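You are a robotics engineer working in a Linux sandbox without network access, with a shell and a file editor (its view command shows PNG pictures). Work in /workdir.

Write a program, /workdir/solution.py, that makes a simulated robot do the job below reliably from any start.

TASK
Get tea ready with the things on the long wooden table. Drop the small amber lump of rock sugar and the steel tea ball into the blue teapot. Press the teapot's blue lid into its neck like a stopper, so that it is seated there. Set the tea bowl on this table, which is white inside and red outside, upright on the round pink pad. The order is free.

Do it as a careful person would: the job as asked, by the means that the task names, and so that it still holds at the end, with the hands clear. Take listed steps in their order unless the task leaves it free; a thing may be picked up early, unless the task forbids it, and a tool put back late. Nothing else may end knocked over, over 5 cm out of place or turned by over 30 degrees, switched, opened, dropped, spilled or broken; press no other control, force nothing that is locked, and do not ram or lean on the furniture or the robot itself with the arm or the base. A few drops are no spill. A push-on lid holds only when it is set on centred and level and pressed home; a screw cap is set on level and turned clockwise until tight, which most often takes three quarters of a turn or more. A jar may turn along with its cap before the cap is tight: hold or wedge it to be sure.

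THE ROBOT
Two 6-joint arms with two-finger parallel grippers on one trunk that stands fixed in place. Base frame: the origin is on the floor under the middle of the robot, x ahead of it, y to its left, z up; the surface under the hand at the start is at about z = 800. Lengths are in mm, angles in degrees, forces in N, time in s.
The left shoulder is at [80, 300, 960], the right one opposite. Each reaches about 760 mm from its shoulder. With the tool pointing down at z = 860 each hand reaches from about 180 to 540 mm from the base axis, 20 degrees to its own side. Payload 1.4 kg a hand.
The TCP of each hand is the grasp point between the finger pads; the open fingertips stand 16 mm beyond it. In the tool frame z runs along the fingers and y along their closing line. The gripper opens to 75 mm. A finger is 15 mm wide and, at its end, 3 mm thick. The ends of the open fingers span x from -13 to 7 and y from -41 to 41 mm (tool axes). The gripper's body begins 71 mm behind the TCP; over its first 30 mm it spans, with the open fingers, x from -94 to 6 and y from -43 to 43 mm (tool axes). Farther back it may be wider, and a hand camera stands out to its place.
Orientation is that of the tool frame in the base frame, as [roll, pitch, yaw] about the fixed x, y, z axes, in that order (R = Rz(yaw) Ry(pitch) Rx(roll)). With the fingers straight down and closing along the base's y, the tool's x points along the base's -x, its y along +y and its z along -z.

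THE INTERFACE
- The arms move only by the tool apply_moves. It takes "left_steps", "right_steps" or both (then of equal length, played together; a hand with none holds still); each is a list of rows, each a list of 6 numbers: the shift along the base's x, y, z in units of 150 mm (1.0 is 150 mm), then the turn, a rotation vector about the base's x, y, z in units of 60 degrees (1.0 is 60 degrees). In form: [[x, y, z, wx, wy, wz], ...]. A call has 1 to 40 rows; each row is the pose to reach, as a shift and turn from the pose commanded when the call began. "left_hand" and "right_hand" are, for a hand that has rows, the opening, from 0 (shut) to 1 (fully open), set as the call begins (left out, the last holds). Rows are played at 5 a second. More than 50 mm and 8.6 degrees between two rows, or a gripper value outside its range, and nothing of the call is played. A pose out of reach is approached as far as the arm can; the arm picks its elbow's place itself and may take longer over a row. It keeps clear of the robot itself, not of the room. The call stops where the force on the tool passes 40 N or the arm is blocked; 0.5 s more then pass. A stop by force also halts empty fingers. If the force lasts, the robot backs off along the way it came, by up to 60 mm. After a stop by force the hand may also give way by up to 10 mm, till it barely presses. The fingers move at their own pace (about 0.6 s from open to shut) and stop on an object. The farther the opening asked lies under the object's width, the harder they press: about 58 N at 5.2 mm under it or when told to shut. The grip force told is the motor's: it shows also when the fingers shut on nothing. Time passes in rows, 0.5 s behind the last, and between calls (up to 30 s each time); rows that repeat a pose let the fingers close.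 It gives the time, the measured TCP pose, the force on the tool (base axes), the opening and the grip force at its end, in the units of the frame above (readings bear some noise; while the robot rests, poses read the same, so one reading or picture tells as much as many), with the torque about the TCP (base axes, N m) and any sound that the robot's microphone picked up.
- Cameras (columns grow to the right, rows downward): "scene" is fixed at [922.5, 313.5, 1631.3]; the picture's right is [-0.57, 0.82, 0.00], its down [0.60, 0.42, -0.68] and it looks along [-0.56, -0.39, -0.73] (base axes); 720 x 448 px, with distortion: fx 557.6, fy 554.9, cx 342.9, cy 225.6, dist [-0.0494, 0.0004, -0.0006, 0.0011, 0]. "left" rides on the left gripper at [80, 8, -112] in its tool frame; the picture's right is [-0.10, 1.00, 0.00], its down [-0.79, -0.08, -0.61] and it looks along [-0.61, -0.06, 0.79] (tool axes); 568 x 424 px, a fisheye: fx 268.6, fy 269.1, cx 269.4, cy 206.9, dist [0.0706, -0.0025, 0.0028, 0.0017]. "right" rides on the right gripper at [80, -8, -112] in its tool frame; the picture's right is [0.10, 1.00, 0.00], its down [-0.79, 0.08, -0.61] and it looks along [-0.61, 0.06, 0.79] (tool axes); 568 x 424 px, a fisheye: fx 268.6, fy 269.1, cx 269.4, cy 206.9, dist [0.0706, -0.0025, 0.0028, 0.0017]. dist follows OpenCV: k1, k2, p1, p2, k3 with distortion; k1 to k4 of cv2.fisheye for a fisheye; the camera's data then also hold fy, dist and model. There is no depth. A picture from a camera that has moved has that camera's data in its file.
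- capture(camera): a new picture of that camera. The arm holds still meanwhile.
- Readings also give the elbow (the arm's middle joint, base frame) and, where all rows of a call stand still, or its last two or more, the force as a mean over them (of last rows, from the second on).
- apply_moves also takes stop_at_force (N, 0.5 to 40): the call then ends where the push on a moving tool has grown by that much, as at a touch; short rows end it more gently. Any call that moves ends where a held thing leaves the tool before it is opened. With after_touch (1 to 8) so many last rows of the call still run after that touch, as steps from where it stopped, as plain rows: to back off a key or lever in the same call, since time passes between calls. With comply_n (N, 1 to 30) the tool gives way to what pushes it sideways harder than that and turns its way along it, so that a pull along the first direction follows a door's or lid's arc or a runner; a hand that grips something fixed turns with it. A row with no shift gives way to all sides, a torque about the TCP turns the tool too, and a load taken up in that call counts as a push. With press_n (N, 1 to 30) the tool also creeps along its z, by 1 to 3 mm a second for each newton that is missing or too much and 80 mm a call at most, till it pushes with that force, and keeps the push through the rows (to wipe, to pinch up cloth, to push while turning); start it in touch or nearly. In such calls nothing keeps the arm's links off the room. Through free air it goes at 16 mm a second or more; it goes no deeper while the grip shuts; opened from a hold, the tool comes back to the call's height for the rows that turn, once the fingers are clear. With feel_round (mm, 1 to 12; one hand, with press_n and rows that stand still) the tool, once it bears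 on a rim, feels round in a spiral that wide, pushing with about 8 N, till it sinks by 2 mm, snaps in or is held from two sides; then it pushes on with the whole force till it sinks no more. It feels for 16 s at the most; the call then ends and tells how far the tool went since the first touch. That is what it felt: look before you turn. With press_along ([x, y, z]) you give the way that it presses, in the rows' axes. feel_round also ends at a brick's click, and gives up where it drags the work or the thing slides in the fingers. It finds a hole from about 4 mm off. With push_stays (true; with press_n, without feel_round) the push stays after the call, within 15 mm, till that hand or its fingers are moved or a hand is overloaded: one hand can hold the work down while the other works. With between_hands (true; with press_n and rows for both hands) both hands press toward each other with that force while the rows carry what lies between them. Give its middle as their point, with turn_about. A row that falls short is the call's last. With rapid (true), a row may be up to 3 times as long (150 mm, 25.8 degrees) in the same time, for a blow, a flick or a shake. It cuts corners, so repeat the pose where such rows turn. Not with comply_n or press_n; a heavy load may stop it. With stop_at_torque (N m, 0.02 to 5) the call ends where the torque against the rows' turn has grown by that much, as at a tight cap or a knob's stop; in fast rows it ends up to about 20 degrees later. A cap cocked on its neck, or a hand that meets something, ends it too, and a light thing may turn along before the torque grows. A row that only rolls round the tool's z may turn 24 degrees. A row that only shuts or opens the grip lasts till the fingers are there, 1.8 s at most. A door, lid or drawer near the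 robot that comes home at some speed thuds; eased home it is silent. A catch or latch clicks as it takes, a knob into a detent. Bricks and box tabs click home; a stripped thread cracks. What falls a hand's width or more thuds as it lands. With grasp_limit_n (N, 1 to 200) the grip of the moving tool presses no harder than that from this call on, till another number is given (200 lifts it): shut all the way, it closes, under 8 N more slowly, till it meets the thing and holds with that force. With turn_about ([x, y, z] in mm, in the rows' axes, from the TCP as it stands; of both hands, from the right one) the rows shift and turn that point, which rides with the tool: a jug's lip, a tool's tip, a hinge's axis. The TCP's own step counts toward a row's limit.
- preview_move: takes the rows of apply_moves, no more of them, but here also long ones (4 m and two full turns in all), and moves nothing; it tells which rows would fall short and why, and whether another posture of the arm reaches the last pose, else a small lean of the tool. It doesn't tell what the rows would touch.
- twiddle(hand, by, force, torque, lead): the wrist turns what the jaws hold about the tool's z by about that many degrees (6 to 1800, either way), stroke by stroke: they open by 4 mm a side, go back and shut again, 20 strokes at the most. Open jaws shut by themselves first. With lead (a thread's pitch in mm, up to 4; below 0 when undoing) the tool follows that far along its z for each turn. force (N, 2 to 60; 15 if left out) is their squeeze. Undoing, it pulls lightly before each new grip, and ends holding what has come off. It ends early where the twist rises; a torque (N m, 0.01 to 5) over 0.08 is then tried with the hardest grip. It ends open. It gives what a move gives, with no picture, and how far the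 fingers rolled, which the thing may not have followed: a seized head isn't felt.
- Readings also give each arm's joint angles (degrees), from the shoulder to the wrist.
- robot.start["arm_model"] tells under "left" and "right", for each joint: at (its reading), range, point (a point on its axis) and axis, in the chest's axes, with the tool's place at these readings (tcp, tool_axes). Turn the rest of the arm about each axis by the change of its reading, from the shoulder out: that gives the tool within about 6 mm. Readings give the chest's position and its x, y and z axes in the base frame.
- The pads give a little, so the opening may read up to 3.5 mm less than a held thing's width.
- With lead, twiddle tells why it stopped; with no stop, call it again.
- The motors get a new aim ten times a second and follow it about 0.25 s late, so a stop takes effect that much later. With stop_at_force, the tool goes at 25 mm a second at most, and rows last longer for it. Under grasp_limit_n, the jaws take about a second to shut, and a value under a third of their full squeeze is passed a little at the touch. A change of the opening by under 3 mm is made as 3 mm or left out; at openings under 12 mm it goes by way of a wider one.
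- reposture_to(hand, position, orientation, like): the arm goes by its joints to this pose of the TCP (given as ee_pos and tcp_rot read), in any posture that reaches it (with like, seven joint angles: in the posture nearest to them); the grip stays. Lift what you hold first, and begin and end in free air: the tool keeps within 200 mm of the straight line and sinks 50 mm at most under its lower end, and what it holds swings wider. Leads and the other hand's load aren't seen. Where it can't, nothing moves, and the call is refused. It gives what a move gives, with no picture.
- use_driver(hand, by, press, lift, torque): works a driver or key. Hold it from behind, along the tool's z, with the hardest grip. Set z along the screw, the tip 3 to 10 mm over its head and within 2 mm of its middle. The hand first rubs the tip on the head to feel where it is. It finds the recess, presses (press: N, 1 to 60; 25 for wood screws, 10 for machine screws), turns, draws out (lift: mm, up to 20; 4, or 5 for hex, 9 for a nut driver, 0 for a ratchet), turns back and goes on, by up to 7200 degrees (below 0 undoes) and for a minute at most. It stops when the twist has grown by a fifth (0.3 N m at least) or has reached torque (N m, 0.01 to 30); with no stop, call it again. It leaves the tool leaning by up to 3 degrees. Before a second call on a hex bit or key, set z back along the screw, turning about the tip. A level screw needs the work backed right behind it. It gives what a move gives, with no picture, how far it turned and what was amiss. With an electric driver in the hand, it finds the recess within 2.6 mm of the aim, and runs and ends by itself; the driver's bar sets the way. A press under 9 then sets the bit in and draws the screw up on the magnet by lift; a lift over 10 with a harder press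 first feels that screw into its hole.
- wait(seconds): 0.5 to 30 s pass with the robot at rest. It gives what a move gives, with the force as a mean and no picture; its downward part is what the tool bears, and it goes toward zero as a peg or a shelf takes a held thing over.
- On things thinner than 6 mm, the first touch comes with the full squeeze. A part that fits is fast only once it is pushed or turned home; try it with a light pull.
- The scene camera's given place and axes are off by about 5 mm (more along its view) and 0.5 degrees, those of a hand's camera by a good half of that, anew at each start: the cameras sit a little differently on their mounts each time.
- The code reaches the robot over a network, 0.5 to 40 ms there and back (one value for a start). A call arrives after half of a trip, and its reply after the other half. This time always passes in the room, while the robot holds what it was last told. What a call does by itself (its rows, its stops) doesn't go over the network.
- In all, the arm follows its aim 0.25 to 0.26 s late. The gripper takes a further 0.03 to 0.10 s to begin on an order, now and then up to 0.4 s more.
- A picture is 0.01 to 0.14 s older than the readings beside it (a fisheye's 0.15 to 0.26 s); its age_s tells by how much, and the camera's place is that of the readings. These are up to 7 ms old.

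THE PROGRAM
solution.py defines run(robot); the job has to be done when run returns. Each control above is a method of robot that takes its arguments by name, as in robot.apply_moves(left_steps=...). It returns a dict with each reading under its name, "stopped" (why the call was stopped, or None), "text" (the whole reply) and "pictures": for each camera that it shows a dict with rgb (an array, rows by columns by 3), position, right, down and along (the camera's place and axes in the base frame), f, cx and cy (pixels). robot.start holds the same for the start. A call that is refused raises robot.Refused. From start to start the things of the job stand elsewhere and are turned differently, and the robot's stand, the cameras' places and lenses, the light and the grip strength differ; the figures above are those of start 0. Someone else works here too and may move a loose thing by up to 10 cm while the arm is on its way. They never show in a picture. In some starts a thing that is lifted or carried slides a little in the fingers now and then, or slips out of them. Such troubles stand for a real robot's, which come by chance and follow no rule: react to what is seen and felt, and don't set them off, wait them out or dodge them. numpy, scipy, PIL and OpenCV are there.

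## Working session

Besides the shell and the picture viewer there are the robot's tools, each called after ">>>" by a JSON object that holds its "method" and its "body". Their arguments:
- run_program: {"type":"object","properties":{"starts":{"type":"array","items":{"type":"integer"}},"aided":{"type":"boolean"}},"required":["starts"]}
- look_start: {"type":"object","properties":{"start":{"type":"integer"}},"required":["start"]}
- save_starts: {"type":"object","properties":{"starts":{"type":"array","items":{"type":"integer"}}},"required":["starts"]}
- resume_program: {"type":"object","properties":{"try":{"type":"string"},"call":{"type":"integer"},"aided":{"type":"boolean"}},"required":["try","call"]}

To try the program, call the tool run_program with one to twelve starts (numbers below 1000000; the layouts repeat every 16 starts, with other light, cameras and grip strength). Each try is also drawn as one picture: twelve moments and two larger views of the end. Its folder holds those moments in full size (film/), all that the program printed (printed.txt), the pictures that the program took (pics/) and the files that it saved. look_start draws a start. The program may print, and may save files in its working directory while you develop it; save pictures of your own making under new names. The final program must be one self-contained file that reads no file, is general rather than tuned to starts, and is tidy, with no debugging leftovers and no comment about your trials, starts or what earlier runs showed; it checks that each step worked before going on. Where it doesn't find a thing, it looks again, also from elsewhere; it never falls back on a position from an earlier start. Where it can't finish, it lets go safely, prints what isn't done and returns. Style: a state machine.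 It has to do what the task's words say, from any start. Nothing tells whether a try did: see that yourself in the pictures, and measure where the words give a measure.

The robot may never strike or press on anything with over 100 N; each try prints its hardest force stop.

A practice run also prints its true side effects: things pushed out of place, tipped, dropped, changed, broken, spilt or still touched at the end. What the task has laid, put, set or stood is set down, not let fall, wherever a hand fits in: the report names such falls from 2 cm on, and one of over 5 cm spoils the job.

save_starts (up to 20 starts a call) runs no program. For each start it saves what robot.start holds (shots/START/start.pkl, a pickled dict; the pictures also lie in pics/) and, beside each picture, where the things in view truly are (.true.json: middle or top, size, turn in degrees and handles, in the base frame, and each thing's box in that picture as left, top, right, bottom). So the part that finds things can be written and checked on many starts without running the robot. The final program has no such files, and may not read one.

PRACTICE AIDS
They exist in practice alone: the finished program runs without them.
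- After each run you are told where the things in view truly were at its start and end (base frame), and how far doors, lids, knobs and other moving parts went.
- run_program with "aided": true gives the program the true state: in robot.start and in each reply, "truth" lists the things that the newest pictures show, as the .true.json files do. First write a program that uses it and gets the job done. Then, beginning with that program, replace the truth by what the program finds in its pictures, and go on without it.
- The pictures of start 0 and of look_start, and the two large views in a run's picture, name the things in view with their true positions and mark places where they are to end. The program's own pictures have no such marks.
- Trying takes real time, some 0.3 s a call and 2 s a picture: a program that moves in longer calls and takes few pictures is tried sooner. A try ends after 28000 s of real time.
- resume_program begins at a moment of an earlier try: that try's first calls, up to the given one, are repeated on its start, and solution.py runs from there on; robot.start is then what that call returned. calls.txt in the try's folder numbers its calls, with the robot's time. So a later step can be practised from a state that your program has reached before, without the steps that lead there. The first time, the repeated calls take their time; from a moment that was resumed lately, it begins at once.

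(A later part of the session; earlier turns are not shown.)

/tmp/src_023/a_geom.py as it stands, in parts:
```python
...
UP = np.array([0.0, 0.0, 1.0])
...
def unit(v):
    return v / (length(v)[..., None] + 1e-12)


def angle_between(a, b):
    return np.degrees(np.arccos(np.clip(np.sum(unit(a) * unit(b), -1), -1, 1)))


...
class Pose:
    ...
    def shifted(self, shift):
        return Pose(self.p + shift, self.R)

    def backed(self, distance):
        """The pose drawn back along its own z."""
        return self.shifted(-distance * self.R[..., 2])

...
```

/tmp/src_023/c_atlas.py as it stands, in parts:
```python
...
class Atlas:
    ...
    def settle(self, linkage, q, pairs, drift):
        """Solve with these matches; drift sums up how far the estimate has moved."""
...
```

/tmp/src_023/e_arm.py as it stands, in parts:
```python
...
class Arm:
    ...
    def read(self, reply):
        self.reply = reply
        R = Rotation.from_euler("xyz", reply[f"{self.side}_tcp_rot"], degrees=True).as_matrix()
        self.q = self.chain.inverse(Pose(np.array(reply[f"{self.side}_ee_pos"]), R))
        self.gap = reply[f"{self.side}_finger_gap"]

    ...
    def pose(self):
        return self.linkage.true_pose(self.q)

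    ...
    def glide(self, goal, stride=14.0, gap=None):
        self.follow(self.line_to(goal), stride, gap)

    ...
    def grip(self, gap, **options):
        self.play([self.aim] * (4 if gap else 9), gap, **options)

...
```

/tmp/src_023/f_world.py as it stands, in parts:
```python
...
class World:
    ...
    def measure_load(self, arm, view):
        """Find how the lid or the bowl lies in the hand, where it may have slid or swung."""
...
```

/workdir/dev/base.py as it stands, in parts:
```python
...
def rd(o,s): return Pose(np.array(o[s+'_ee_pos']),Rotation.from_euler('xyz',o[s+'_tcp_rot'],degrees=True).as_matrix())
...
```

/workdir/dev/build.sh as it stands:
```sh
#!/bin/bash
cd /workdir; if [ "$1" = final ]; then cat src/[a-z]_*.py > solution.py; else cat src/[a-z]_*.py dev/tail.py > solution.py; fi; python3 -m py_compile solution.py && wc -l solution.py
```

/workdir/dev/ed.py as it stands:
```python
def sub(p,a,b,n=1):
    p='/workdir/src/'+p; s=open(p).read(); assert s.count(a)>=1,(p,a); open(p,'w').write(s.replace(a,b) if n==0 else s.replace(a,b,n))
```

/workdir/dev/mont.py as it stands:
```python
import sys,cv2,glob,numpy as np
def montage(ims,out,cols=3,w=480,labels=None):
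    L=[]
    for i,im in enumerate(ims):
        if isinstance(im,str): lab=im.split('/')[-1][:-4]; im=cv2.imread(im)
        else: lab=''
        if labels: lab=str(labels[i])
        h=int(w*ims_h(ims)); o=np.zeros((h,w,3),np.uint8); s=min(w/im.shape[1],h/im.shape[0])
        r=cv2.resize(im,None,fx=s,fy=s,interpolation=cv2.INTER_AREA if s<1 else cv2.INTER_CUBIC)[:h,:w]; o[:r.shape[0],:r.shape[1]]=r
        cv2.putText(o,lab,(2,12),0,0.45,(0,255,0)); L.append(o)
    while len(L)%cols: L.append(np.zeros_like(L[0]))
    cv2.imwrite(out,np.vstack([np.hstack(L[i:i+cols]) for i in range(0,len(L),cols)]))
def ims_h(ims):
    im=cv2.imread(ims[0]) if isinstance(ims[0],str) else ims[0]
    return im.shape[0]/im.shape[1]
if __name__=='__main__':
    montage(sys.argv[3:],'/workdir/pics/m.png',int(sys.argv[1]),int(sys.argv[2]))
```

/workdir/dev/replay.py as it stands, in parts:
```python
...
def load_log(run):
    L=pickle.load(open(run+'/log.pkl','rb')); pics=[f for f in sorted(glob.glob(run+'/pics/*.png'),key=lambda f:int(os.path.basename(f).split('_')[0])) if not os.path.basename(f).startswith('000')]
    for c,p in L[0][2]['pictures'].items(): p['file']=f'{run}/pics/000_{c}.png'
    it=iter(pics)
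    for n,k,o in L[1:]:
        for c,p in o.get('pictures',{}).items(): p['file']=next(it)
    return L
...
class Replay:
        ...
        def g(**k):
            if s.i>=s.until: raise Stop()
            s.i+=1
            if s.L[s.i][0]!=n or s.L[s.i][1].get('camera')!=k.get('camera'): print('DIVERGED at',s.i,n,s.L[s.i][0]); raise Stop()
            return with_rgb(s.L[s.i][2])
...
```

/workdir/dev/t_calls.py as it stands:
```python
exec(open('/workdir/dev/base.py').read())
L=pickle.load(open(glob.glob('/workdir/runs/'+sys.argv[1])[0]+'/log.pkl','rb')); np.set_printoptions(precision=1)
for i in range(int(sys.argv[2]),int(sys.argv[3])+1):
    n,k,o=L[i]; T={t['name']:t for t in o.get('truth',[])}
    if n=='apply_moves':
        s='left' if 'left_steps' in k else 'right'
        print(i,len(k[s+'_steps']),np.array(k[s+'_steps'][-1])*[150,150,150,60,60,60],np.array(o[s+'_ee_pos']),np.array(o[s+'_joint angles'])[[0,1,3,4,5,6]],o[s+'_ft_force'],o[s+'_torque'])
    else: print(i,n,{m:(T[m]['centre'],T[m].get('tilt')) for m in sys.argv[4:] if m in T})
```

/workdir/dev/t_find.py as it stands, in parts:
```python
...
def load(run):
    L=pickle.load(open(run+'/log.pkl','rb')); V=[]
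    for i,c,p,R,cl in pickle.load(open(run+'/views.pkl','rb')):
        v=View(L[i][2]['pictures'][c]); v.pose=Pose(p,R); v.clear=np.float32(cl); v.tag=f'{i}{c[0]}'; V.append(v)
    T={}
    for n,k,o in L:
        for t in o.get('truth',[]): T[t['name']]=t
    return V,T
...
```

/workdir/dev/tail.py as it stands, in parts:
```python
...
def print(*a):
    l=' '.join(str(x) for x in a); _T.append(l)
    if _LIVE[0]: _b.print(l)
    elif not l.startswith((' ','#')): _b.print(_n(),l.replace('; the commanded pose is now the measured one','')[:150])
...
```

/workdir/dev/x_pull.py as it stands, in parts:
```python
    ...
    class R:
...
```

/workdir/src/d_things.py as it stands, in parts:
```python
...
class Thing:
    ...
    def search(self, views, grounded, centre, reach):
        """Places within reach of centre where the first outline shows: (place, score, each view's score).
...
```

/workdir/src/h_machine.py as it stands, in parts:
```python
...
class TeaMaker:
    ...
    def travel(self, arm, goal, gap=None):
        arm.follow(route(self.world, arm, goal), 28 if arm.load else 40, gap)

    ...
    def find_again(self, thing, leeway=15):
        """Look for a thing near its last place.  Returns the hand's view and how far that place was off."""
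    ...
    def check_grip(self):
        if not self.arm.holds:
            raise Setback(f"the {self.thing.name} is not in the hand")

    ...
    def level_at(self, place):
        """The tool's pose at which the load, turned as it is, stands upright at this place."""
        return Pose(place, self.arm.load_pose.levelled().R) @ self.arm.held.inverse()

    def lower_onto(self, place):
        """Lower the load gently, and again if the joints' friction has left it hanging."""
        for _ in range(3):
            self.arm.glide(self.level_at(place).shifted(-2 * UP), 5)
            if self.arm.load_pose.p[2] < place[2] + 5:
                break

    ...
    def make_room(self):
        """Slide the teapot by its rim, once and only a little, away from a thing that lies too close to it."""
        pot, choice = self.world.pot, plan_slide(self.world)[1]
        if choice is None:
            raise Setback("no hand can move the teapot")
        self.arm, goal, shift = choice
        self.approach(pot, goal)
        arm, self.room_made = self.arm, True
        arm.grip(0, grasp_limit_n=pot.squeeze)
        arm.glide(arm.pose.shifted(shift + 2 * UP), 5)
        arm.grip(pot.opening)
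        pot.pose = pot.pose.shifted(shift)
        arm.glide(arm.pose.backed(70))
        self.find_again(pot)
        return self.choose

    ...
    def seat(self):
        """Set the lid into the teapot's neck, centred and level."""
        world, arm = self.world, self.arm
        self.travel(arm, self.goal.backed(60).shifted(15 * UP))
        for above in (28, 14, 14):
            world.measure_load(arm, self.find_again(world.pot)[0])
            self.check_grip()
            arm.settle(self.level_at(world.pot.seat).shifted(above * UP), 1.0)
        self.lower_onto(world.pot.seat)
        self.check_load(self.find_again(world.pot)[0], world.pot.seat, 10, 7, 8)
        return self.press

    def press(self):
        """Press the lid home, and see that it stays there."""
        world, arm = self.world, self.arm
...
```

>>> {"method": "resume_program", "body": {"try": "024_start34", "call": 94, "aided": true}}

```text
start 34: the program ran to its end; ended at 221 s after 57 calls; force stops 0; side effects: none; picture: runs/026_start34/film.png
truly, at the start (base frame, mm): rock sugar lump middle [438.0, 73.0, 808.0], turned 68.0 degrees; teapot middle [466.0, -118.0, 858.0], turned -96.0 degrees; filled tea ball middle [292.0, 78.0, 832.0], turned 172.0 degrees; teapot lid middle [571.0, -446.0, 827.0], turned -96.0 degrees; tea bowl middle [318.0, -95.0, 827.0], turned 86.0 degrees; quilted pot pad middle [740.0, -215.0, 807.0]
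truly, at the end (base frame, mm): rock sugar lump middle [443.0, -135.0, 814.0], turned -74.0 degrees; teapot middle [466.0, -117.0, 858.0], turned -96.0 degrees; filled tea ball middle [492.0, -86.0, 833.0], turned 180.0 degrees; teapot lid middle [468.0, -113.0, 931.0], turned -55.0 degrees; tea bowl middle [318.0, -95.0, 827.0], turned 86.0 degrees; quilted pot pad middle [740.0, -215.0, 807.0]
, -117.0, 858.0] 0 -96.0 hand [ 467.8 -115.2  961.4] F [-4.7, -2.4, -2.9] gap 20.3
pressed+regrip pull 16 lid [469.0, -114.0, 949.0] 1 -56.0 pot [466.0, -117.0, 858.0] 0 -96.0 hand [ 469.  -115.3  969.2] F [-5.1, -2.4, -2.8] gap 20.3
  back                 lid [468.0, -114.0, 931.0] 0 -56.0 pot [466.0, -117.0, 858.0] 0 -96.0 hand [ 467.9 -114.9  951.8] F [2.5, 1.2, 3.8] gap 20.3
held                   lid [469.0, -114.0, 931.0] 0 -56.0 pot [466.0, -117.0, 858.0] 0 -96.0 hand [ 465.  -115.2  942. ] F [-1.3, -0.1, 27.4] gap 20.3
held 3 s               lid [469.0, -114.0, 931.0] 0 -56.0 pot [466.0, -117.0, 858.0] 0 -96.0 hand [ 465.  -115.2  942. ] F [-1.3, -0.1, 27.4] gap 20.3
long pressed           lid [469.0, -114.0, 931.0] 0 -56.0 pot [466.0, -117.0, 858.0] 0 -96.0 hand [ 468.2 -114.5  951.2] F [-3.1, -2.4, -1.1] gap 20.3
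  open                 lid [469.0, -114.0, 931.0] 0 -56.0 pot [466.0, -117.0, 858.0] 0 -96.0 hand [ 468.7 -114.3  950.3] F [2.0, 0.1, -0.1] gap 40.3
  shut                 lid [469.0, -114.0, 931.0] 1 -55.0 pot [466.0, -117.0, 858.0] 0 -96.0 hand [ 468.9 -115.4  952.3] F [-5.2, -3.3, 0.5] gap 20.3
long+regrip pull 8     lid [468.0, -115.0, 935.0] 1 -55.0 pot [466.0, -117.0, 858.0] 0 -96.0 hand [ 468.5 -116.   956.5] F [-4.7, -3.0, -2.7] gap 20.3
long+regrip pull 16    lid [469.0, -114.0, 948.0] 0 -55.0 pot [466.0, -117.0, 858.0] 0 -96.0 hand [ 469.4 -115.2  969.1] F [-3.2, -1.4, -3.5] gap 20.3
  back                 lid [469.0, -114.0, 931.0] 0 -55.0 pot [466.0, -117.0, 858.0] 0 -96.0 hand [ 469.1 -114.8  952.6] F [6.4, 2.8, 3.0] gap 20.3
tips on dome           lid [469.0, -113.0, 931.0] 0 -55.0 pot [466.0, -117.0, 858.0] 0 -96.0 hand [ 469.2 -115.2  946.4] F [2.5, 0.6, 2.5] gap 26.4
[-1.9 -0.6 30.3]
dome pressed           lid [469.0, -113.0, 931.0] 0 -55.0 pot [466.0, -117.0, 858.0] 0 -96.0 hand [ 469.3 -115.   946.2] F [-4.5, -1.9, 0.9] gap 26.2
dome+regrip pull 8     lid [469.0, -114.0, 939.0] 0 -55.0 pot [466.0, -117.0, 858.0] 0 -96.0 hand [ 468.1 -115.3  959.1] F [-1.1, -0.8, -1.9] gap 20.8
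dome+regrip pull 16    lid [468.0, -114.0, 947.0] 1 -55.0 pot [466.0, -117.0, 858.0] 0 -96.0 hand [ 467.3 -115.9  966.5] F [-4.6, -1.2, -2.9] gap 20.8
  back                 lid [468.0, -113.0, 932.0] 1 -55.0 pot [466.0, -117.0, 858.0] 0 -96.0 hand [ 467.8 -115.3  951.1] F [-0.6, 0.2, 0.1] gap 20.8
end                    lid [468.0, -113.0, 931.0] 0 -55.0 pot [466.0, -117.0, 858.0] 0 -96.0 hand [ 467.8 -115.2  951.1] F [-0.9, -1.3, 0.0] gap 45.8
```

```bash
cd /workdir
cat > /tmp/lidb.py <<'E'
exec(open('/workdir/dev/base.py').read())
import re
A=[]
for run in sorted(glob.glob('/workdir/runs/0'+sys.argv[1])):
    try: L=pickle.load(open(run+'/log.pkl','rb')); tr=open(run+'/trace.txt').read()
    except Exception: continue
    out=[]
    for m in re.finditer(r'#(\d+) locate teapot \d True \[([^\]]*)\].*\n\s+#\d+ load None \[[^\]]*\] at \[([^\]]*)\]',tr):
        i=int(m[1]); o=L[i][2]; T={t['name']:t for t in o.get('truth',[])}
        if 'teapot lid' not in T or 'teapot' not in T: continue
        j=i
        while L[j][0]!='apply_moves': j-=1
        s='left' if 'left_steps' in L[j][1] else 'right'; z=rd(o,s).R[:,2]; u=unit(z[:2]); B=np.array([u,[-u[1],u[0]]])
        y=np.radians(T['teapot']['yaw']); ax=np.array(T['teapot']['centre'][:2])-4*np.array([np.cos(y),np.sin(y)])
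        tru=B@(T['teapot lid']['centre'][:2]-ax); pe,le=(np.array(m[k].split(),float) for k in (2,3)); est=B@(le-pe)[:2]
        h=T['teapot lid']['centre'][2]-931
        if 6<h<20: A.append(np.r_[tru,tru-est,h-(le[2]-pe[2]-104)]); out.append('h%d true %s err %s'%(h,tru.round(1),(tru-est).round(1)))
        elif h<6: out.append('in %s err %s'%(tru.round(1),(tru-est).round(1)))
    if out: print(run.split('/')[-1],'lean %d'%angle_between(z,-UP),' | '.join(out))
A=np.array(A); print(A.mean(0),A.std(0))
E
python3 /tmp/lidb.py '2[0-5]_*'
```

```text
Traceback (most recent call last):
  File "/tmp/lidb.py", line 13, in <module>
    s='left' if 'left_steps' in L[j][1] else 'right'; z=rd(o,s).R[:,2]; u=unit(z[:2]); B=np.array([u,[-u[1],u[0]]])
                                                        ~~^^^^^
  File "<string>", line 6, in rd
KeyError: 'left_ee_pos'
```

```bash
cd /workdir && sed -i 's/z=rd(o,s)/z=rd(L[j][2],s)/' /tmp/lidb.py && python3 /tmp/lidb.py '2[0-5]_*'
```

```text
020_start11 lean 29 h12 true [0.9 0.5] err [ 1.1 -0.1] | in [4.  1.1] err [ 2.3 -0.5]
020_start13 lean 19 h11 true [ 0.2 -0.1] err [-1.3 -0.4] | in [ 2.1 -0.8] err [-2.  -0.3]
020_start17 lean 11 h13 true [0. 0.] err [-0.7  0.5] | in [-0.2 -1. ] err [-1.7  0. ]
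020_start19 lean 26 h13 true [ 0.1 -1.5] err [ 0.3 -0.3] | in [ 2.2 -0.7] err [-4.   0.3]
020_start4 lean 20 h11 true [0.7 1. ] err [0.7 1.1] | in [1.7 1.1] err [-0.7  0.8]
020_start9 lean 26 h13 true [ 1.4 -0.1] err [ 0.5 -0.5] | in [ 0.7 -0.7] err [-0.8 -0.7]
021_start20 lean 20 h13 true [1.1 0.9] err [ 1.5 -0.3] | in [2.1 0.8] err [ 0.3 -0.1]
021_start21 lean 25 h12 true [-0.1  1.4] err [ 1.6 -0.1] | in [0.7 0.8] err [-3.4 -0.2]
021_start22 lean 40 h12 true [0.5 0.2] err [ 1.9 -0.2] | in [2.8 0.1] err [1.7 0.6]
021_start23 lean 29 h12 true [ 2.4 -1.4] err [ 0.5 -0.3] | in [ 3.2 -0.2] err [0.9 0.6]
021_start24 lean 27 h15 true [0.4 1.4] err [1.9 0.2] | in [2.2 0.2] err [-0.6  0.1]
021_start3 lean 25 h17 true [ 0.8 -0.7] err [0.8 0.5] | in [2.2 0.7] err [-0.9 -0.2]
022_start25 lean 27 h14 true [ 0.7 -0.7] err [ 3.  -0.3] | in [ 2.8 -0.1] err [-1.8 -0.2]
022_start26 lean 34 h9 true [ 2.7 -0.1] err [ 4.5 -0.8] | h12 true [11.  -2.1] err [-1.6 -0.1] | h11 true [ 1.9 -0.7] err [-0.3 -0.4] | in [2.8 1.4] err [1.1 0.6]
022_start27 lean 18 h10 true [ 0.5 -0.8] err [0.4 0.1] | in [-1.4  0.4] err [-2.9 -0.2]
022_start28 lean 18 h14 true [0. 0.] err [0.3 0.1] | in [1.  0.2] err [-2.8  0.6]
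022_start29 lean 20 h13 true [ 0.2 -0.1] err [-0.3 -0.8] | in [0.5 0.9] err [-3.8 -0.7]
022_start30 lean 33 h13 true [2.9 0.1] err [ 1.5 -0.3] | in [2.9 0.1] err [-0.1 -0.3]
024_start34 lean 19 h11 true [ 0.6 -0.2] err [-0.3 -0.2] | in [2.8 0. ] err [-2.2 -0.2]
025_start34 lean 25 h9 true [ 2.  -0.8] err [ 4.  -0.1] | h12 true [14.   1.3] err [-4.9 -0.7] | h14 true [ 1.1 -0.5] err [-1.7 -0.2] | in [0.2 0. ] err [-1.5 -0.5]
[ 1.92 -0.12  0.56 -0.16 -1.46] [3.34 0.9  1.91 0.42 1.15]
```

```bash
cd /workdir && cat > /tmp/e2.py <<'E'
exec(open('/workdir/dev/ed.py').read())
sub('h_machine.py','''        """Set the lid into the teapot's neck, centred and level."""
        world, arm = self.world, self.arm
        self.travel(arm, self.goal.backed(60).shifted(15 * UP))
        for above in (28, 14, 14):
            world.measure_load(arm, self.find_again(world.pot)[0])
            self.check_grip()
            arm.settle(self.level_at(world.pot.seat).shifted(above * UP), 1.0)
        self.lower_onto(world.pot.seat)
''','''        """Set the lid into the teapot's neck, centred and level.

        At a touch the soft wrist gives way toward where the fingers point, so the aim is a little short.
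        """
        world, arm = self.world, self.arm
        short = -5 * self.goal.R[:, 2] * [1, 1, 0]
        self.travel(arm, self.goal.backed(60).shifted(15 * UP))
        for above in (28, 15, 15):
            world.measure_load(arm, self.find_again(world.pot)[0])
            self.check_grip()
            arm.settle(self.level_at(world.pot.seat + short + above * UP), 1.2)
        self.lower_onto(world.pot.seat + short)
''')
sub('h_machine.py','''        arm.glide(arm.pose.shifted(shift + 2 * UP), 5)
        arm.grip(pot.opening)
        pot.pose = pot.pose.shifted(shift)
        arm.glide(arm.pose.backed(70))
        self.find_again(pot)
''','''        goal = arm.pose.shifted(shift + 2 * UP)
        for _ in range(2):
            arm.glide(goal, 5)
        arm.grip(pot.opening)
        pot.pose = pot.pose.shifted(shift)
        arm.glide(arm.pose.backed(70))
        self.find_again(pot, TEAPOT_SLIDE)
''')
E
python3 /tmp/e2.py && dev/build.sh; python3 dev/t_calls.py 025_start34 73 80 | cut -c1-200; python3 - <<'E'
import sys; sys.path.insert(0,'/workdir/dev')
exec(open('/workdir/dev/base.py').read())
L=pickle.load(open('/workdir/runs/025_start34/log.pkl','rb'))
print(L[75][2]['text']); print(np.array(L[0][2]['arm_model']['right']['range']))
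E
```

```text
1641 solution.py
73 capture {}
74 25 [ 23.6 -81.  136.8  27.5  -3.  -57.5] [463.2  -1.3 996.2] [ 44.3  53.2  25.5  86.3 100.8 -58. ] [3.8, 4.2, 0.5] [-0.12, 0.01, 0.02]
75 24 [  1.2 -47.2  14.   25.4   6.7 -59.8] [ 460.6  -43.3 1029.2] [ 35.3  47.9  24.5  87.   94.  -14.2] [2.3, 2.7, 2.3] [-0.06, 0.02, 0.0]
76 2 [-0.8 -0.6  5.9  0.4 -0.6  0. ] [ 459.2  -44.4 1035.7] [ 35.3  47.5  23.6  87.7  94.  -14. ] [-6.2, -3.4, -3.6] [0.03, -0.05, 0.0]
77 capture {}
78 5 [  7.2  -6.5 -29.    4.2   4.3 -11.4] [ 465.2  -53.  1004.6] [32.2 44.8 36.  80.4 91.3 -4.4] [0.4, -0.2, 0.1] [-0.07, 0.03, 0.0]
79 capture {}
80 8 [ 18.8  17.5 -65.   -0.8   0.8   0.4] [485.2 -36.3 951. ] [32.6 47.3 44.3 68.7 91.4 -3.9] [-0.1, 1.2, 1.4] [0.0, 0.05, 0.05]
time: 162.6
left_ee_pos: [297.1, 480.0, 1011.5]
left_tcp_rot: [-179.8, 10.7, -145.0]
left_ft_force: [0.8, 0.5, -0.2]
left_torque: [-0.05, 0.01, 0.04]
left_finger_gap: 75.0
left_finger_force: 0.1
left_joint angles: [-37.2, 5.7, 0.0, 90.5, 73.1, 89.3, -2.2]
left_elbow: [96.9, 328.0, 1223.0]
right_ee_pos: [460.6, -43.3, 1029.2]
right_tcp_rot: [-171.0, 18.9, -129.7]
right_ft_force: [2.3, 2.7, 2.3]
right_torque: [-0.06, 0.02, 0.0]
right_finger_gap: 24.3
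right_finger_force: 6.3
right_joint angles: [35.3, 47.9, 0.0, 24.5, 87.0, 94.0, -14.2]
right_elbow: [235.9, -175.0, 1137.1]
right hand out of reach, approached as far as the arm can: row 14 (row 14: joint 4 at its end (1 is at the shoulder); short by 4.0 mm and 3.0 degrees)
right joints allow a turn about the tool's z of: [130.0, -100.0]
chest position: [-0.0, 0.1, 960.1]
chest axes: [[1.0, 0.0, 0.0], [0.0, 1.0, 0.0], [0.0, 0.0, 1.0]]
[[-148.  173.]
 [ -88.  118.]
 [   0.    0.]
 [   2.  175.]
 [ -88.   88.]
 [   2.  178.]
 [-118.  118.]]
```

```bash
cd /workdir && (OMP_NUM_THREADS=1 timeout 540 python3 dev/t_mc.py 1000 250 > /tmp/mc0.txt 2>&1 &) ; OMP_NUM_THREADS=1 timeout 545 python3 dev/t_mc.py 2000 250 > /tmp/mc1.txt 2>&1; cat /tmp/mc0.txt /tmp/mc1.txt | wc -l;  cat /tmp/mc0.txt /tmp/mc1.txt | grep -v "{}"
```

```text
346
2004 4 ok sugar [632. 129.] {'sugar': ['ok-relay']} [] 4s
2164 4 FAIL sugar [706. -50.] {'sugar': ['nopick', 'nopick']} [('sugar', array([706., -50.]), 'potgap 186')] 2s
```

```bash
cd /workdir; pgrep -af "t_mc|python" | head; dev/build.sh
```

```text
1641 solution.py
```

>>> {"method": "run_program", "body": {"starts": [38,39,40,42,44,45]}}

```text
start 38: the program ran to its end; ended at 258 s after 149 calls; force stops 0; side effects: none; picture: runs/027_start38/film.png
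truly, at the start (base frame, mm): rock sugar lump middle [595.0, 346.0, 808.0], turned -85.0 degrees; teapot middle [435.0, 153.0, 858.0], turned 96.0 degrees; filled tea ball middle [478.0, 320.0, 832.0], turned -176.0 degrees; teapot lid middle [400.0, -214.0, 827.0], turned 36.0 degrees; tea bowl middle [290.0, 125.0, 827.0], turned 90.0 degrees; quilted pot pad middle [690.0, 35.0, 807.0]
truly, at the end (base frame, mm): teapot middle [435.0, 153.0, 858.0], turned 96.0 degrees; teapot lid middle [435.0, 150.0, 931.0], turned 54.0 degrees; tea bowl middle [682.0, 33.0, 842.0], turned 159.0 degrees; quilted pot pad middle [690.0, 35.0, 807.0]
#70 Setback: the left arm has stopped: stopped in row 13 (left hand): the held thing left the tool
#121 Setback: the left arm has stopped: stopped in row 5 (left hand): the held thing left the tool
#149 END calls 150 cpu 39 MB 364

start 39: the program ran to its end; ended at 210 s after 121 calls; force stops 0; side effects: none; picture: runs/027_start39/film.png
truly, at the start (base frame, mm): rock sugar lump middle [382.0, 350.0, 808.0], turned 149.0 degrees; teapot middle [420.0, 193.0, 858.0], turned 90.0 degrees; filled tea ball middle [367.0, 425.0, 832.0], turned -147.0 degrees; teapot lid middle [437.0, -163.0, 827.0], turned 58.0 degrees; tea bowl middle [276.0, 150.0, 827.0], turned 2.0 degrees; quilted pot pad middle [690.0, 35.0, 807.0]
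truly, at the end (base frame, mm): teapot middle [420.0, 192.0, 858.0], turned 90.0 degrees; teapot lid middle [421.0, 189.0, 931.0], turned 93.0 degrees; tea bowl middle [677.0, 40.0, 842.0], turned 52.0 degrees; quilted pot pad middle [690.0, 35.0, 807.0]
#121 END calls 122 cpu 34 MB 380

start 40: the program ran to its end; ended at 210 s after 125 calls; force stops 0; side effects: none; picture: runs/027_start40/film.png
truly, at the start (base frame, mm): rock sugar lump middle [559.0, 279.0, 808.0], turned -59.0 degrees; teapot middle [470.0, 75.0, 858.0], turned 90.0 degrees; filled tea ball middle [453.0, 267.0, 832.0], turned 100.0 degrees; teapot lid middle [446.0, -112.0, 827.0], turned 163.0 degrees; tea bowl middle [328.0, 91.0, 827.0], turned 100.0 degrees; quilted pot pad middle [740.0, 85.0, 807.0]
truly, at the end (base frame, mm): teapot middle [470.0, 75.0, 858.0], turned 90.0 degrees; teapot lid middle [472.0, 70.0, 931.0], turned 163.0 degrees; tea bowl middle [712.0, 92.0, 842.0], turned 107.0 degrees; quilted pot pad middle [740.0, 85.0, 807.0]
#125 END calls 126 cpu 32 MB 332

start 42: the program ran to its end; ended at 203 s after 116 calls; force stops 0; side effects: none; picture: runs/027_start42/film.png
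truly, at the start (base frame, mm): rock sugar lump middle [577.0, 429.0, 808.0], turned -85.0 degrees; teapot middle [436.0, 133.0, 858.0], turned 93.0 degrees; filled tea ball middle [435.0, 441.0, 832.0], turned -58.0 degrees; teapot lid middle [427.0, -192.0, 827.0], turned -131.0 degrees; tea bowl middle [272.0, 82.0, 827.0], turned -1.0 degrees; quilted pot pad middle [690.0, -15.0, 807.0]
truly, at the end (base frame, mm): teapot middle [436.0, 132.0, 858.0], turned 93.0 degrees; teapot lid middle [438.0, 128.0, 931.0], turned -102.0 degrees; tea bowl middle [688.0, -23.0, 842.0], turned -72.0 degrees; quilted pot pad middle [690.0, -15.0, 807.0]
#116 END calls 117 cpu 34 MB 372

start 44: the program ran to its end; ended at 197 s after 118 calls; force stops 0; side effects: none; picture: runs/027_start44/film.png
truly, at the start (base frame, mm): rock sugar lump middle [529.0, 464.0, 808.0], turned 42.0 degrees; teapot middle [520.0, 187.0, 858.0], turned 90.0 degrees; filled tea ball middle [496.0, 347.0, 832.0], turned -109.0 degrees; teapot lid middle [415.0, 12.0, 827.0], turned 178.0 degrees; tea bowl middle [390.0, 183.0, 827.0], turned 90.0 degrees; quilted pot pad middle [790.0, 235.0, 807.0]
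truly, at the end (base frame, mm): teapot middle [520.0, 186.0, 858.0], turned 90.0 degrees; teapot lid middle [518.0, 182.0, 931.0], turned -157.0 degrees; tea bowl middle [747.0, 239.0, 842.0], turned 88.0 degrees; quilted pot pad middle [790.0, 235.0, 807.0]
#118 END calls 119 cpu 33 MB 351

start 45: the program ran to its end; ended at 213 s after 129 calls; force stops 0; side effects: none; picture: runs/027_start45/film.png
truly, at the start (base frame, mm): rock sugar lump middle [508.0, 69.0, 808.0], turned -145.0 degrees; teapot middle [482.0, -121.0, 858.0], turned 87.0 degrees; filled tea ball middle [350.0, -33.0, 832.0], turned 117.0 degrees; teapot lid middle [517.0, -410.0, 827.0], turned 29.0 degrees; tea bowl middle [318.0, -164.0, 827.0], turned -78.0 degrees; quilted pot pad middle [740.0, -115.0, 807.0]
truly, at the end (base frame, mm): teapot middle [483.0, -122.0, 858.0], turned 87.0 degrees; teapot lid middle [485.0, -125.0, 931.0], turned 60.0 degrees; tea bowl middle [725.0, -115.0, 842.0], turned -83.0 degrees; quilted pot pad middle [740.0, -115.0, 807.0]
#67 Setback: the lid has moved
#129 END calls 130 cpu 34 MB 350
```

```bash
cd /workdir && sed -n '/STATE fetch lid/,$p' runs/027_start38/trace.txt | cut -c1-190; cat > dev/inpot.py <<'E'
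# crops of the last views into the open teapot (the look after each drop, first look of seat) -> pics/m.png
import sys,os,re; sys.path.insert(0,'/workdir/dev')
from replay import *
from mont import montage
ims=[];labs=[]
for r in sum((sorted(glob.glob('/workdir/runs/'+a)) for a in sys.argv[1:]),[]):
    L=load_log(r); tr=open(r+'/trace.txt').read()
    for m in re.finditer(r'#(\d+) STATE confirm_drop (.*)',tr):
        for i in (int(m[1])-3,int(m[1])+1):
            while L[i][0]!='capture': i-=1
            im=cv2.imread(list(L[i][2]['pictures'].values())[0]['file'])[60:360,120:420]; ims.append((255*(im/255.)**.6).astype(np.uint8)); labs.append(r.split('_')[-1]+' '+m[2]+' #%d'%i)
if os.path.exists('/workdir/pics/m.png'): os.remove('/workdir/pics/m.png')
montage(ims,'/workdir/pics/m.png',4,300,labs)
E
python3 dev/inpot.py '027_*'
```

```text
#59 STATE fetch lid
   #61 look 316 [ 1.9  3.7 -5.   0.8 -0.3 -0.3]
   #61 locate lid 1 True [ 396.1 -211.3  799.5] [-2.6  2.4 -1.3] (K 0.53 1.0) (0.68 0.55 1.0)
   #63 locate lid 1 True [ 395.4 -210.3  800.3] [-0.7  0.9  0.8] (K 0.35 1.0) (0.66 0.37 1.0)
   #66 locate lid 1 True [ 395.9 -211.2  799.5] [ 0.5 -0.8 -0.8] (K 0.58 1.0) (0.71 0.53 1.0)
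   #67 grip left 0 -> 20.9 58.2 [ 393.2 -207.5  845.4] lean 38
#68 STATE carry lid
   #69 load None [-1.4 -1.3 -0.8  1.2 -0.9 -0.9] at [ 393.2 -210.5  833.4] tilt 1.8 fits 0.70 0.63 0.57 0.63 0.19
#69 STATE seat lid
  #70 !! stopped in row 13 (left hand): the held thing left the tool; the commanded pose is now the measured one ['heard: thud']
Setback: the left arm has stopped: stopped in row 13 (left hand): the held thing left the tool; the commanded pose is now the measured one
#70 STATE recover lid
   #71 grip left 30 -> 30.0 0.1 [448.8 -28.3 992.7] lean 38
#72 STATE choose lid
   #74 covered False
   #74 locate lid 1 True [450.8 -87.6 800.1]  (0.78 0.88 1.0) (0.74 0.77 0.5 @384,77)
#74 STATE fetch lid
   #76 locate lid 1 True [452.2 -87.7 801.5] [ 1.3 -0.1  1.4] (K 0.68 1.0) (0.83 0.73 1.0)
   #78 locate lid 1 True [451.8 -87.5 801.1] [-0.3  0.2 -0.4] (K 0.58 1.0) (0.82 0.70 1.0)
   #84 locate lid 1 True [452.  -87.4 800.5] [ 0.2  0.1 -0.5] (K 0.48 0.8) (0.69 0.64 0.8)
   #88 grip left 0 -> 20.3 58.4 [449.5 -85.3 847.1] lean 22
#89 STATE carry lid
   #90 load None [-2.4 -0.5  2.5  0.1 -3.7 -0.1] at [453.7 -88.2 836.5] tilt 3.7 fits 0.71 0.75 0.80 0.20 0.73
#90 STATE seat lid
   #92 locate teapot 1 True [427.4 153.4 800.5] [ 0.2  1.3 -0.4] (K 0.68 1.5) (0.47 0.52 0.5 @465,134)
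   #92 load None [ 0.3  0.2 -0.3  0.4  0.5 -0.1] at [408.4 157.9 978.9] tilt 1.1 fits 0.76 0.50 0.34 0.40 0.30
   #94 locate teapot 1 True [427.5 153.5 799.9] [ 0.1  0.  -0.7] (K 0.55 1.3) (0.51 0.55 0.5 @465,131)
   #94 load None [ 0.6  0.  -0.8 -0.3  0.7  0. ] at [425.3 153.5 933.5] tilt 0.6 fits 0.75 0.86 0.36 0.23 0.27
   #99 locate teapot 1 True [427.4 153.4 800.3] [-0.1 -0.1  0.5] (K 0.52 1.0) (0.46 0.42 0.4 @473,134)
   #99 load None [-0.1  0.  -0.   0.1  0.1 -0.1] at [426.4 154.5 919. ] tilt 0.1 fits 0.75 0.78 0.27 0.30 0.30
   #101 locate teapot 1 True [427.3 153.5 800.6] [-0.2  0.1  0.3] (K 0.56 1.0)
   #101 load None [-1.4 -0.   0.3 -0.   2.5  0. ] at [429.6 153.3 906.8] tilt 1.9 fits 0.47 0.63 0.08 0.27 0.11
#101 STATE press lid
   #103 exert [  3.1  -1.4 -38. ] felt [-1.1 -0.1 30.6] moved [-0.8  1.3 -1.7  0.  -0.3 -0.1]
   #105 exert [  3.1  -1.4 -38. ] felt [-2.3 -0.9 31.4] moved [-0.2 -0.4 -0.2  0.3 -0.2 -0.2]
   #106 load None [-1.4 -0.8 -0.3  0.9 -0.8 -0.4] at [429.7 153.3 905.7] tilt 0.9 fits 0.54 0.25 0.18 0.32 0.17
   #107 grip left 48 -> 47.8 0.0 [424.1 156.2 951.1] lean 21
   #109 covered True
#109 STATE choose lid
#111 STATE fetch tea bowl
   #113 locate tea bowl 1 True [282.2 128.7 800.8] [-2.6  3.6  0.5] (K 0.80 0.9) (0.72 0.73 0.9) (0.45 0.47 0.3 @397,132) (0.45 0.33 0.2 @413,101)
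   #114 settled [-1.3  0.1 -2.9  0.4  0.9  0.2]
   #115 locate tea bowl 1 True [281.9 129.8 801.1] [-0.3  1.1  0.3] (K 0.78 0.8) (0.79 0.70 0.8)
   #117 locate tea bowl 1 True [282.  133.2 801.3] [0.2 3.4 0.2] (K 0.79 0.7) (0.76 0.85 0.7)
   #120 grip left 0 -> 6.0 35.0 [313.1 175.2 846.6] lean 45
  #121 !! stopped in row 5 (left hand): the held thing left the tool; the commanded pose is now the measured one []
Setback: the left arm has stopped: stopped in row 5 (left hand): the held thing left the tool; the commanded pose is now the measured one
#121 STATE recover tea bowl
   #122 grip left 14 -> 14.0 0.0 [313.7 176.7 883.1] lean 45
#123 STATE choose tea bowl
   #125 locate tea bowl 1 True [268.3  94.3 800.5]  (0.73 0.87 0.9)
#125 STATE fetch tea bowl
   #127 locate tea bowl 1 True [267.5  94.9 800.4] [-0.8  0.6 -0.1] (K 0.90 1.0) (0.78 0.87 1.0)
   #129 locate tea bowl 1 True [267.1  96.2 800.7] [-0.4  1.4  0.3] (K 0.73 0.9) (0.82 0.73 0.9)
   #133 locate tea bowl 1 True [268.4 101.4 801.3] [1.3 5.2 0.6] (K 0.78 0.8) (0.75 0.50 0.8 @260,100)
   #137 grip left 0 -> 2.5 35.9 [301.1 139.5 847.2] lean 45
#138 STATE carry tea bowl
   #139 load None [ 0.4  3.2  6.9  1.2 -2.4  0.3] at [268.3  99.1 828.7] tilt 2.4 fits 0.98 0.25 0.48 0.29 0.27
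#139 STATE set_down tea bowl
   #141 locate pad 1 True [683.2  40.5 799.3] [0.6 2.  0.2] (K 0.56 0.4) (0.68 0.56 0.4) (0.61 0.62 0.4 @691,40)
   #141 load None [ 0.9 -0.3  2.9 -0.  -0.5  0.2] at [667.8  42.4 832.5] tilt 2.0 fits 0.91 0.45 0.91 0.22 0.28
   #144 load None [-0.2 -0.7  0.6  0.2 -0.  -0.1] at [677.5  38.5 815.9] tilt 1.1 fits 0.86 0.50 0.18 0.26 0.23
   #145 grip left 32 -> 32.5 0.0 [663.1  89.6 871.2] lean 44
   #147 locate tea bowl 1 True [675.5  38.3 816. ] [-2.  -0.2  0. ] (K 0.88 1.0) (0.82 0.88 1.0) (0.55 0.31 0.6 @643,-99)
#147 STATE choose tea bowl
END calls 150 cpu 39 MB 364
```

View /workdir/pics/m.png

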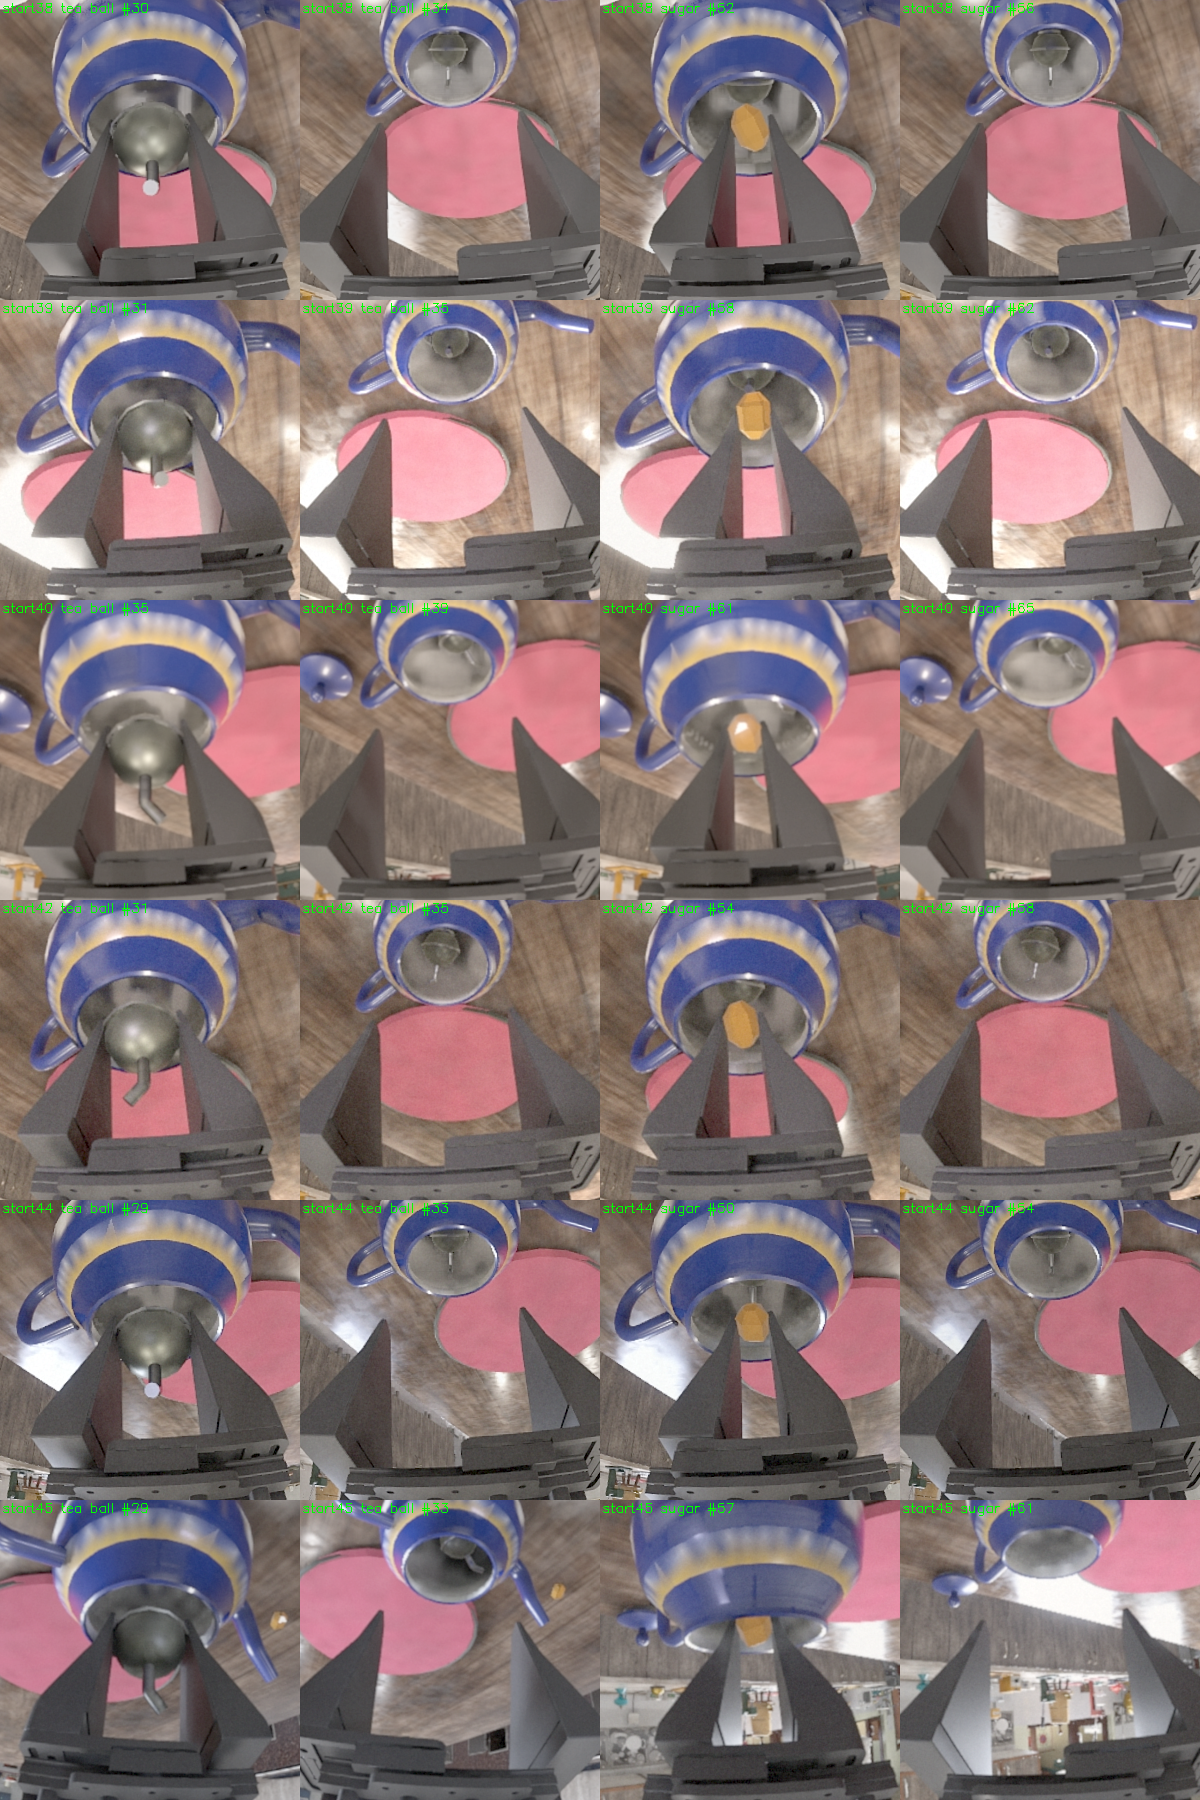

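```bash
cd /workdir && cat > /tmp/bowl.py <<'E'
exec(open('/workdir/dev/base.py').read())
import re
np.set_printoptions(precision=1)
for run in sorted(glob.glob('/workdir/runs/02[0-5]_*')):
    try: L=pickle.load(open(run+'/log.pkl','rb')); tr=open(run+'/trace.txt').read()
    except Exception: continue
    if 'truth' not in L[0][2]: continue
    seg=tr[tr.index('STATE fetch tea bowl'):]; seg=seg[:seg.index('STATE set_down')]; out=[]; t0=None
    for m in re.finditer(r'#(\d+) (locate tea bowl \d True \[([^\]]*)\]|load None \[[^\]]*\] at \[([^\]]*)\])',seg):
        T={t['name']:t for t in L[int(m[1])][2].get('truth',[])}.get('tea bowl')
        if not T: continue
        e=np.array((m[3] or m[4]).split(),float); t=np.array(T['centre'])
        if t0 is None: t0,e0=t,e
        out.append('t%s e%s%s'%((t-t0).astype(int),(e-e0).round().astype(int),' tilt%d'%T['tilt'] if T['tilt'] else ''))
    print(run.split('/')[-1],' | '.join(out[1:]),re.findall(r'grip (\w+) 0 -> ([\d.]+).*lean (\d+)',seg))
E
python3 /tmp/bowl.py
```

```text
020_start11 t[0 0 0] e[ 0 -2  0] | t[0 0 0] e[ 0 -3  1] | t[ 0 -8 27] e[  0 -10  29] tilt2 [('right', '2.4', '45')]
020_start13 t[0 0 0] e[-1 -1  1] | t[0 0 0] e[1 2 1] | t[-3  2 33] e[-2  2 32] tilt3 [('right', '2.4', '45')]
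020_start17 t[0 0 0] e[39 44  0] | t[0 0 0] e[1 0 1] | t[0 0 0] e[72 73  0] | t[0 0 0] e[ 3 -1  2] | t[-6 -2 31] e[ 2 -4 42] tilt1 [('right', '5.9', '45')]
020_start19 t[0 0 0] e[0 1 0] | t[0 0 0] e[ 0 -1  0] | t[ 1 -5 27] e[ 0 -6 29] tilt2 [('right', '6.0', '45')]
020_start4 t[0 0 0] e[-2 -1  1] | t[0 0 0] e[-5 -3  1] | t[-5 -7 31] e[-6 -7 31] tilt1 [('right', '2.4', '45')]
020_start9 t[0 0 0] e[0 0 0] | t[0 0 0] e[0 2 0] | t[-4  5 31] e[-3  3 31] tilt2 [('left', '2.8', '35')]
021_start20 t[0 0 0] e[0 0 0] | t[0 0 0] e[0 0 0] | t[-3  3 31] e[-2  2 32] tilt3 [('right', '6.3', '45')]
021_start21 t[0 0 0] e[0 0 0] | t[0 0 0] e[-1 -1  0] | t[ 2 -1 31] e[ 0 -1 32] tilt3 [('right', '5.7', '35')]
021_start22 t[0 0 0] e[0 1 0] | t[0 0 0] e[0 5 1] | t[ 5  1 31] e[ 5  4 32] [('left', '5.5', '45')]
021_start23 t[0 0 0] e[0 0 0] | t[0 0 0] e[0 4 0] | t[ 1  5 32] e[ 1  3 32] tilt1 [('left', '2.6', '45')]
021_start24 t[0 0 0] e[0 0 0] | t[0 0 0] e[0 2 1] | t[-4  1 30] e[-6  1 31] tilt1 [('left', '5.4', '45')]
021_start3 t[0 0 0] e[-1  0  0] | t[0 0 0] e[-1  0  1] | t[ 1 -2 29] e[-1 -1 30] tilt3 [('right', '6.1', '45')]
022_start25 t[0 0 0] e[0 0 0] | t[0 0 0] e[0 2 0] | t[-5  5 30] e[-4  3 30] tilt1 [('left', '3.2', '35')]
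022_start26 t[0 0 0] e[ 0 -1  0] | t[0 0 0] e[-1 -5  1] | t[-2 -8 30] e[-2 -8 31] tilt1 [('right', '2.3', '45')]
022_start27 t[0 0 0] e[0 0 0] | t[0 0 0] e[ 0 -3  0] | t[ 1 -6 28] e[ 1 -7 29] tilt3 [('right', '2.6', '45')]
022_start28 t[0 0 0] e[0 0 0] | t[0 0 0] e[-3  2  1] | t[-7  2 30] e[-7  2 31] tilt1 [('left', '3.1', '45')]
022_start29 t[0 0 0] e[-1 -1  0] | t[0 0 0] e[ 3  9 -1] | t[-3  5 32] e[-8 -3 32] tilt9 [('right', '5.6', '45')]
022_start30 t[0 0 0] e[2 1 0] | t[0 0 0] e[3 1 0] | t[-3 -2 31] e[-2  0 32] tilt3 [('left', '3.3', '45')]
024_start34 t[0 0 0] e[ 0 -1  0] | t[0 0 0] e[-2 -5  0] | t[ -5 -10  29] e[-4 -8 29] tilt1 [('right', '2.6', '45')]
025_start34 t[0 0 0] e[ 0 -1  0] | t[0 0 0] e[-1 -4  0] | t[-5 -8 32] e[-3 -6 32] tilt1 [('right', '2.7', '45')]
```

```bash
cd /workdir && cat > /tmp/last.py <<'E'
exec(open('/workdir/dev/base.py').read())
import re
np.set_printoptions(precision=1); D={}
for run in sorted(glob.glob('/workdir/runs/02[0-7]_*')):
    try: L=pickle.load(open(run+'/log.pkl','rb')); tr=open(run+'/trace.txt').read()
    except Exception: continue
    for seg in re.split(r'#\d+ STATE ',tr):
        if not seg.startswith('fetch'): continue
        name=seg.split('\n')[0][6:]; g=re.search(r'#(\d+) grip (\w+) 0 ',seg)
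        ms=re.findall(r'locate %s 1 True \[([^\]]*)\]'%name,seg)
        if not g or len(ms)<3: continue
        e=np.array([m.split() for m in ms[-3:]],float); R=rd(L[int(g[1])][2],g[2]).R
        y=unit(R[:,1]*[1,1,0]); B=np.array([np.cross(y,UP),y,UP])
        D.setdefault(name,[]).append(np.r_[B@(e[1]-e[0]),B@(e[2]-e[1])])
for n,a in D.items(): a=np.array(a); print('%-9s'%n,len(a),'mean',a.mean(0),'std',a.std(0),'max',np.abs(a).max(0))
E
python3 /tmp/last.py
```

```text
tea ball  32 mean [ 0.1  0.  -0.2  0.   0.4 -0.2] std [0.6 0.7 0.6 1.  0.5 0.6] max [1.8 1.7 1.4 2.7 1.2 1.6]
sugar     34 mean [-0.2 -0.   0.2 -0.3 -0.   0.5] std [0.7 0.6 0.5 0.7 0.4 0.4] max [2.3 2.  1.4 3.1 1.4 1.2]
lid       38 mean [-0.6 -0.1  0.1 -0.1  0.  -0.6] std [0.9 0.4 0.5 1.2 0.3 1. ] max [3.9 1.2 1.  4.2 1.  2.4]
tea bowl  32 mean [-0.6  0.1  0.3 -0.7 -0.4  0.3] std [0.7 0.8 0.5 2.6 2.1 0.4] max [ 2.1  2.2  2.5 10.6  5.   1.6]
```

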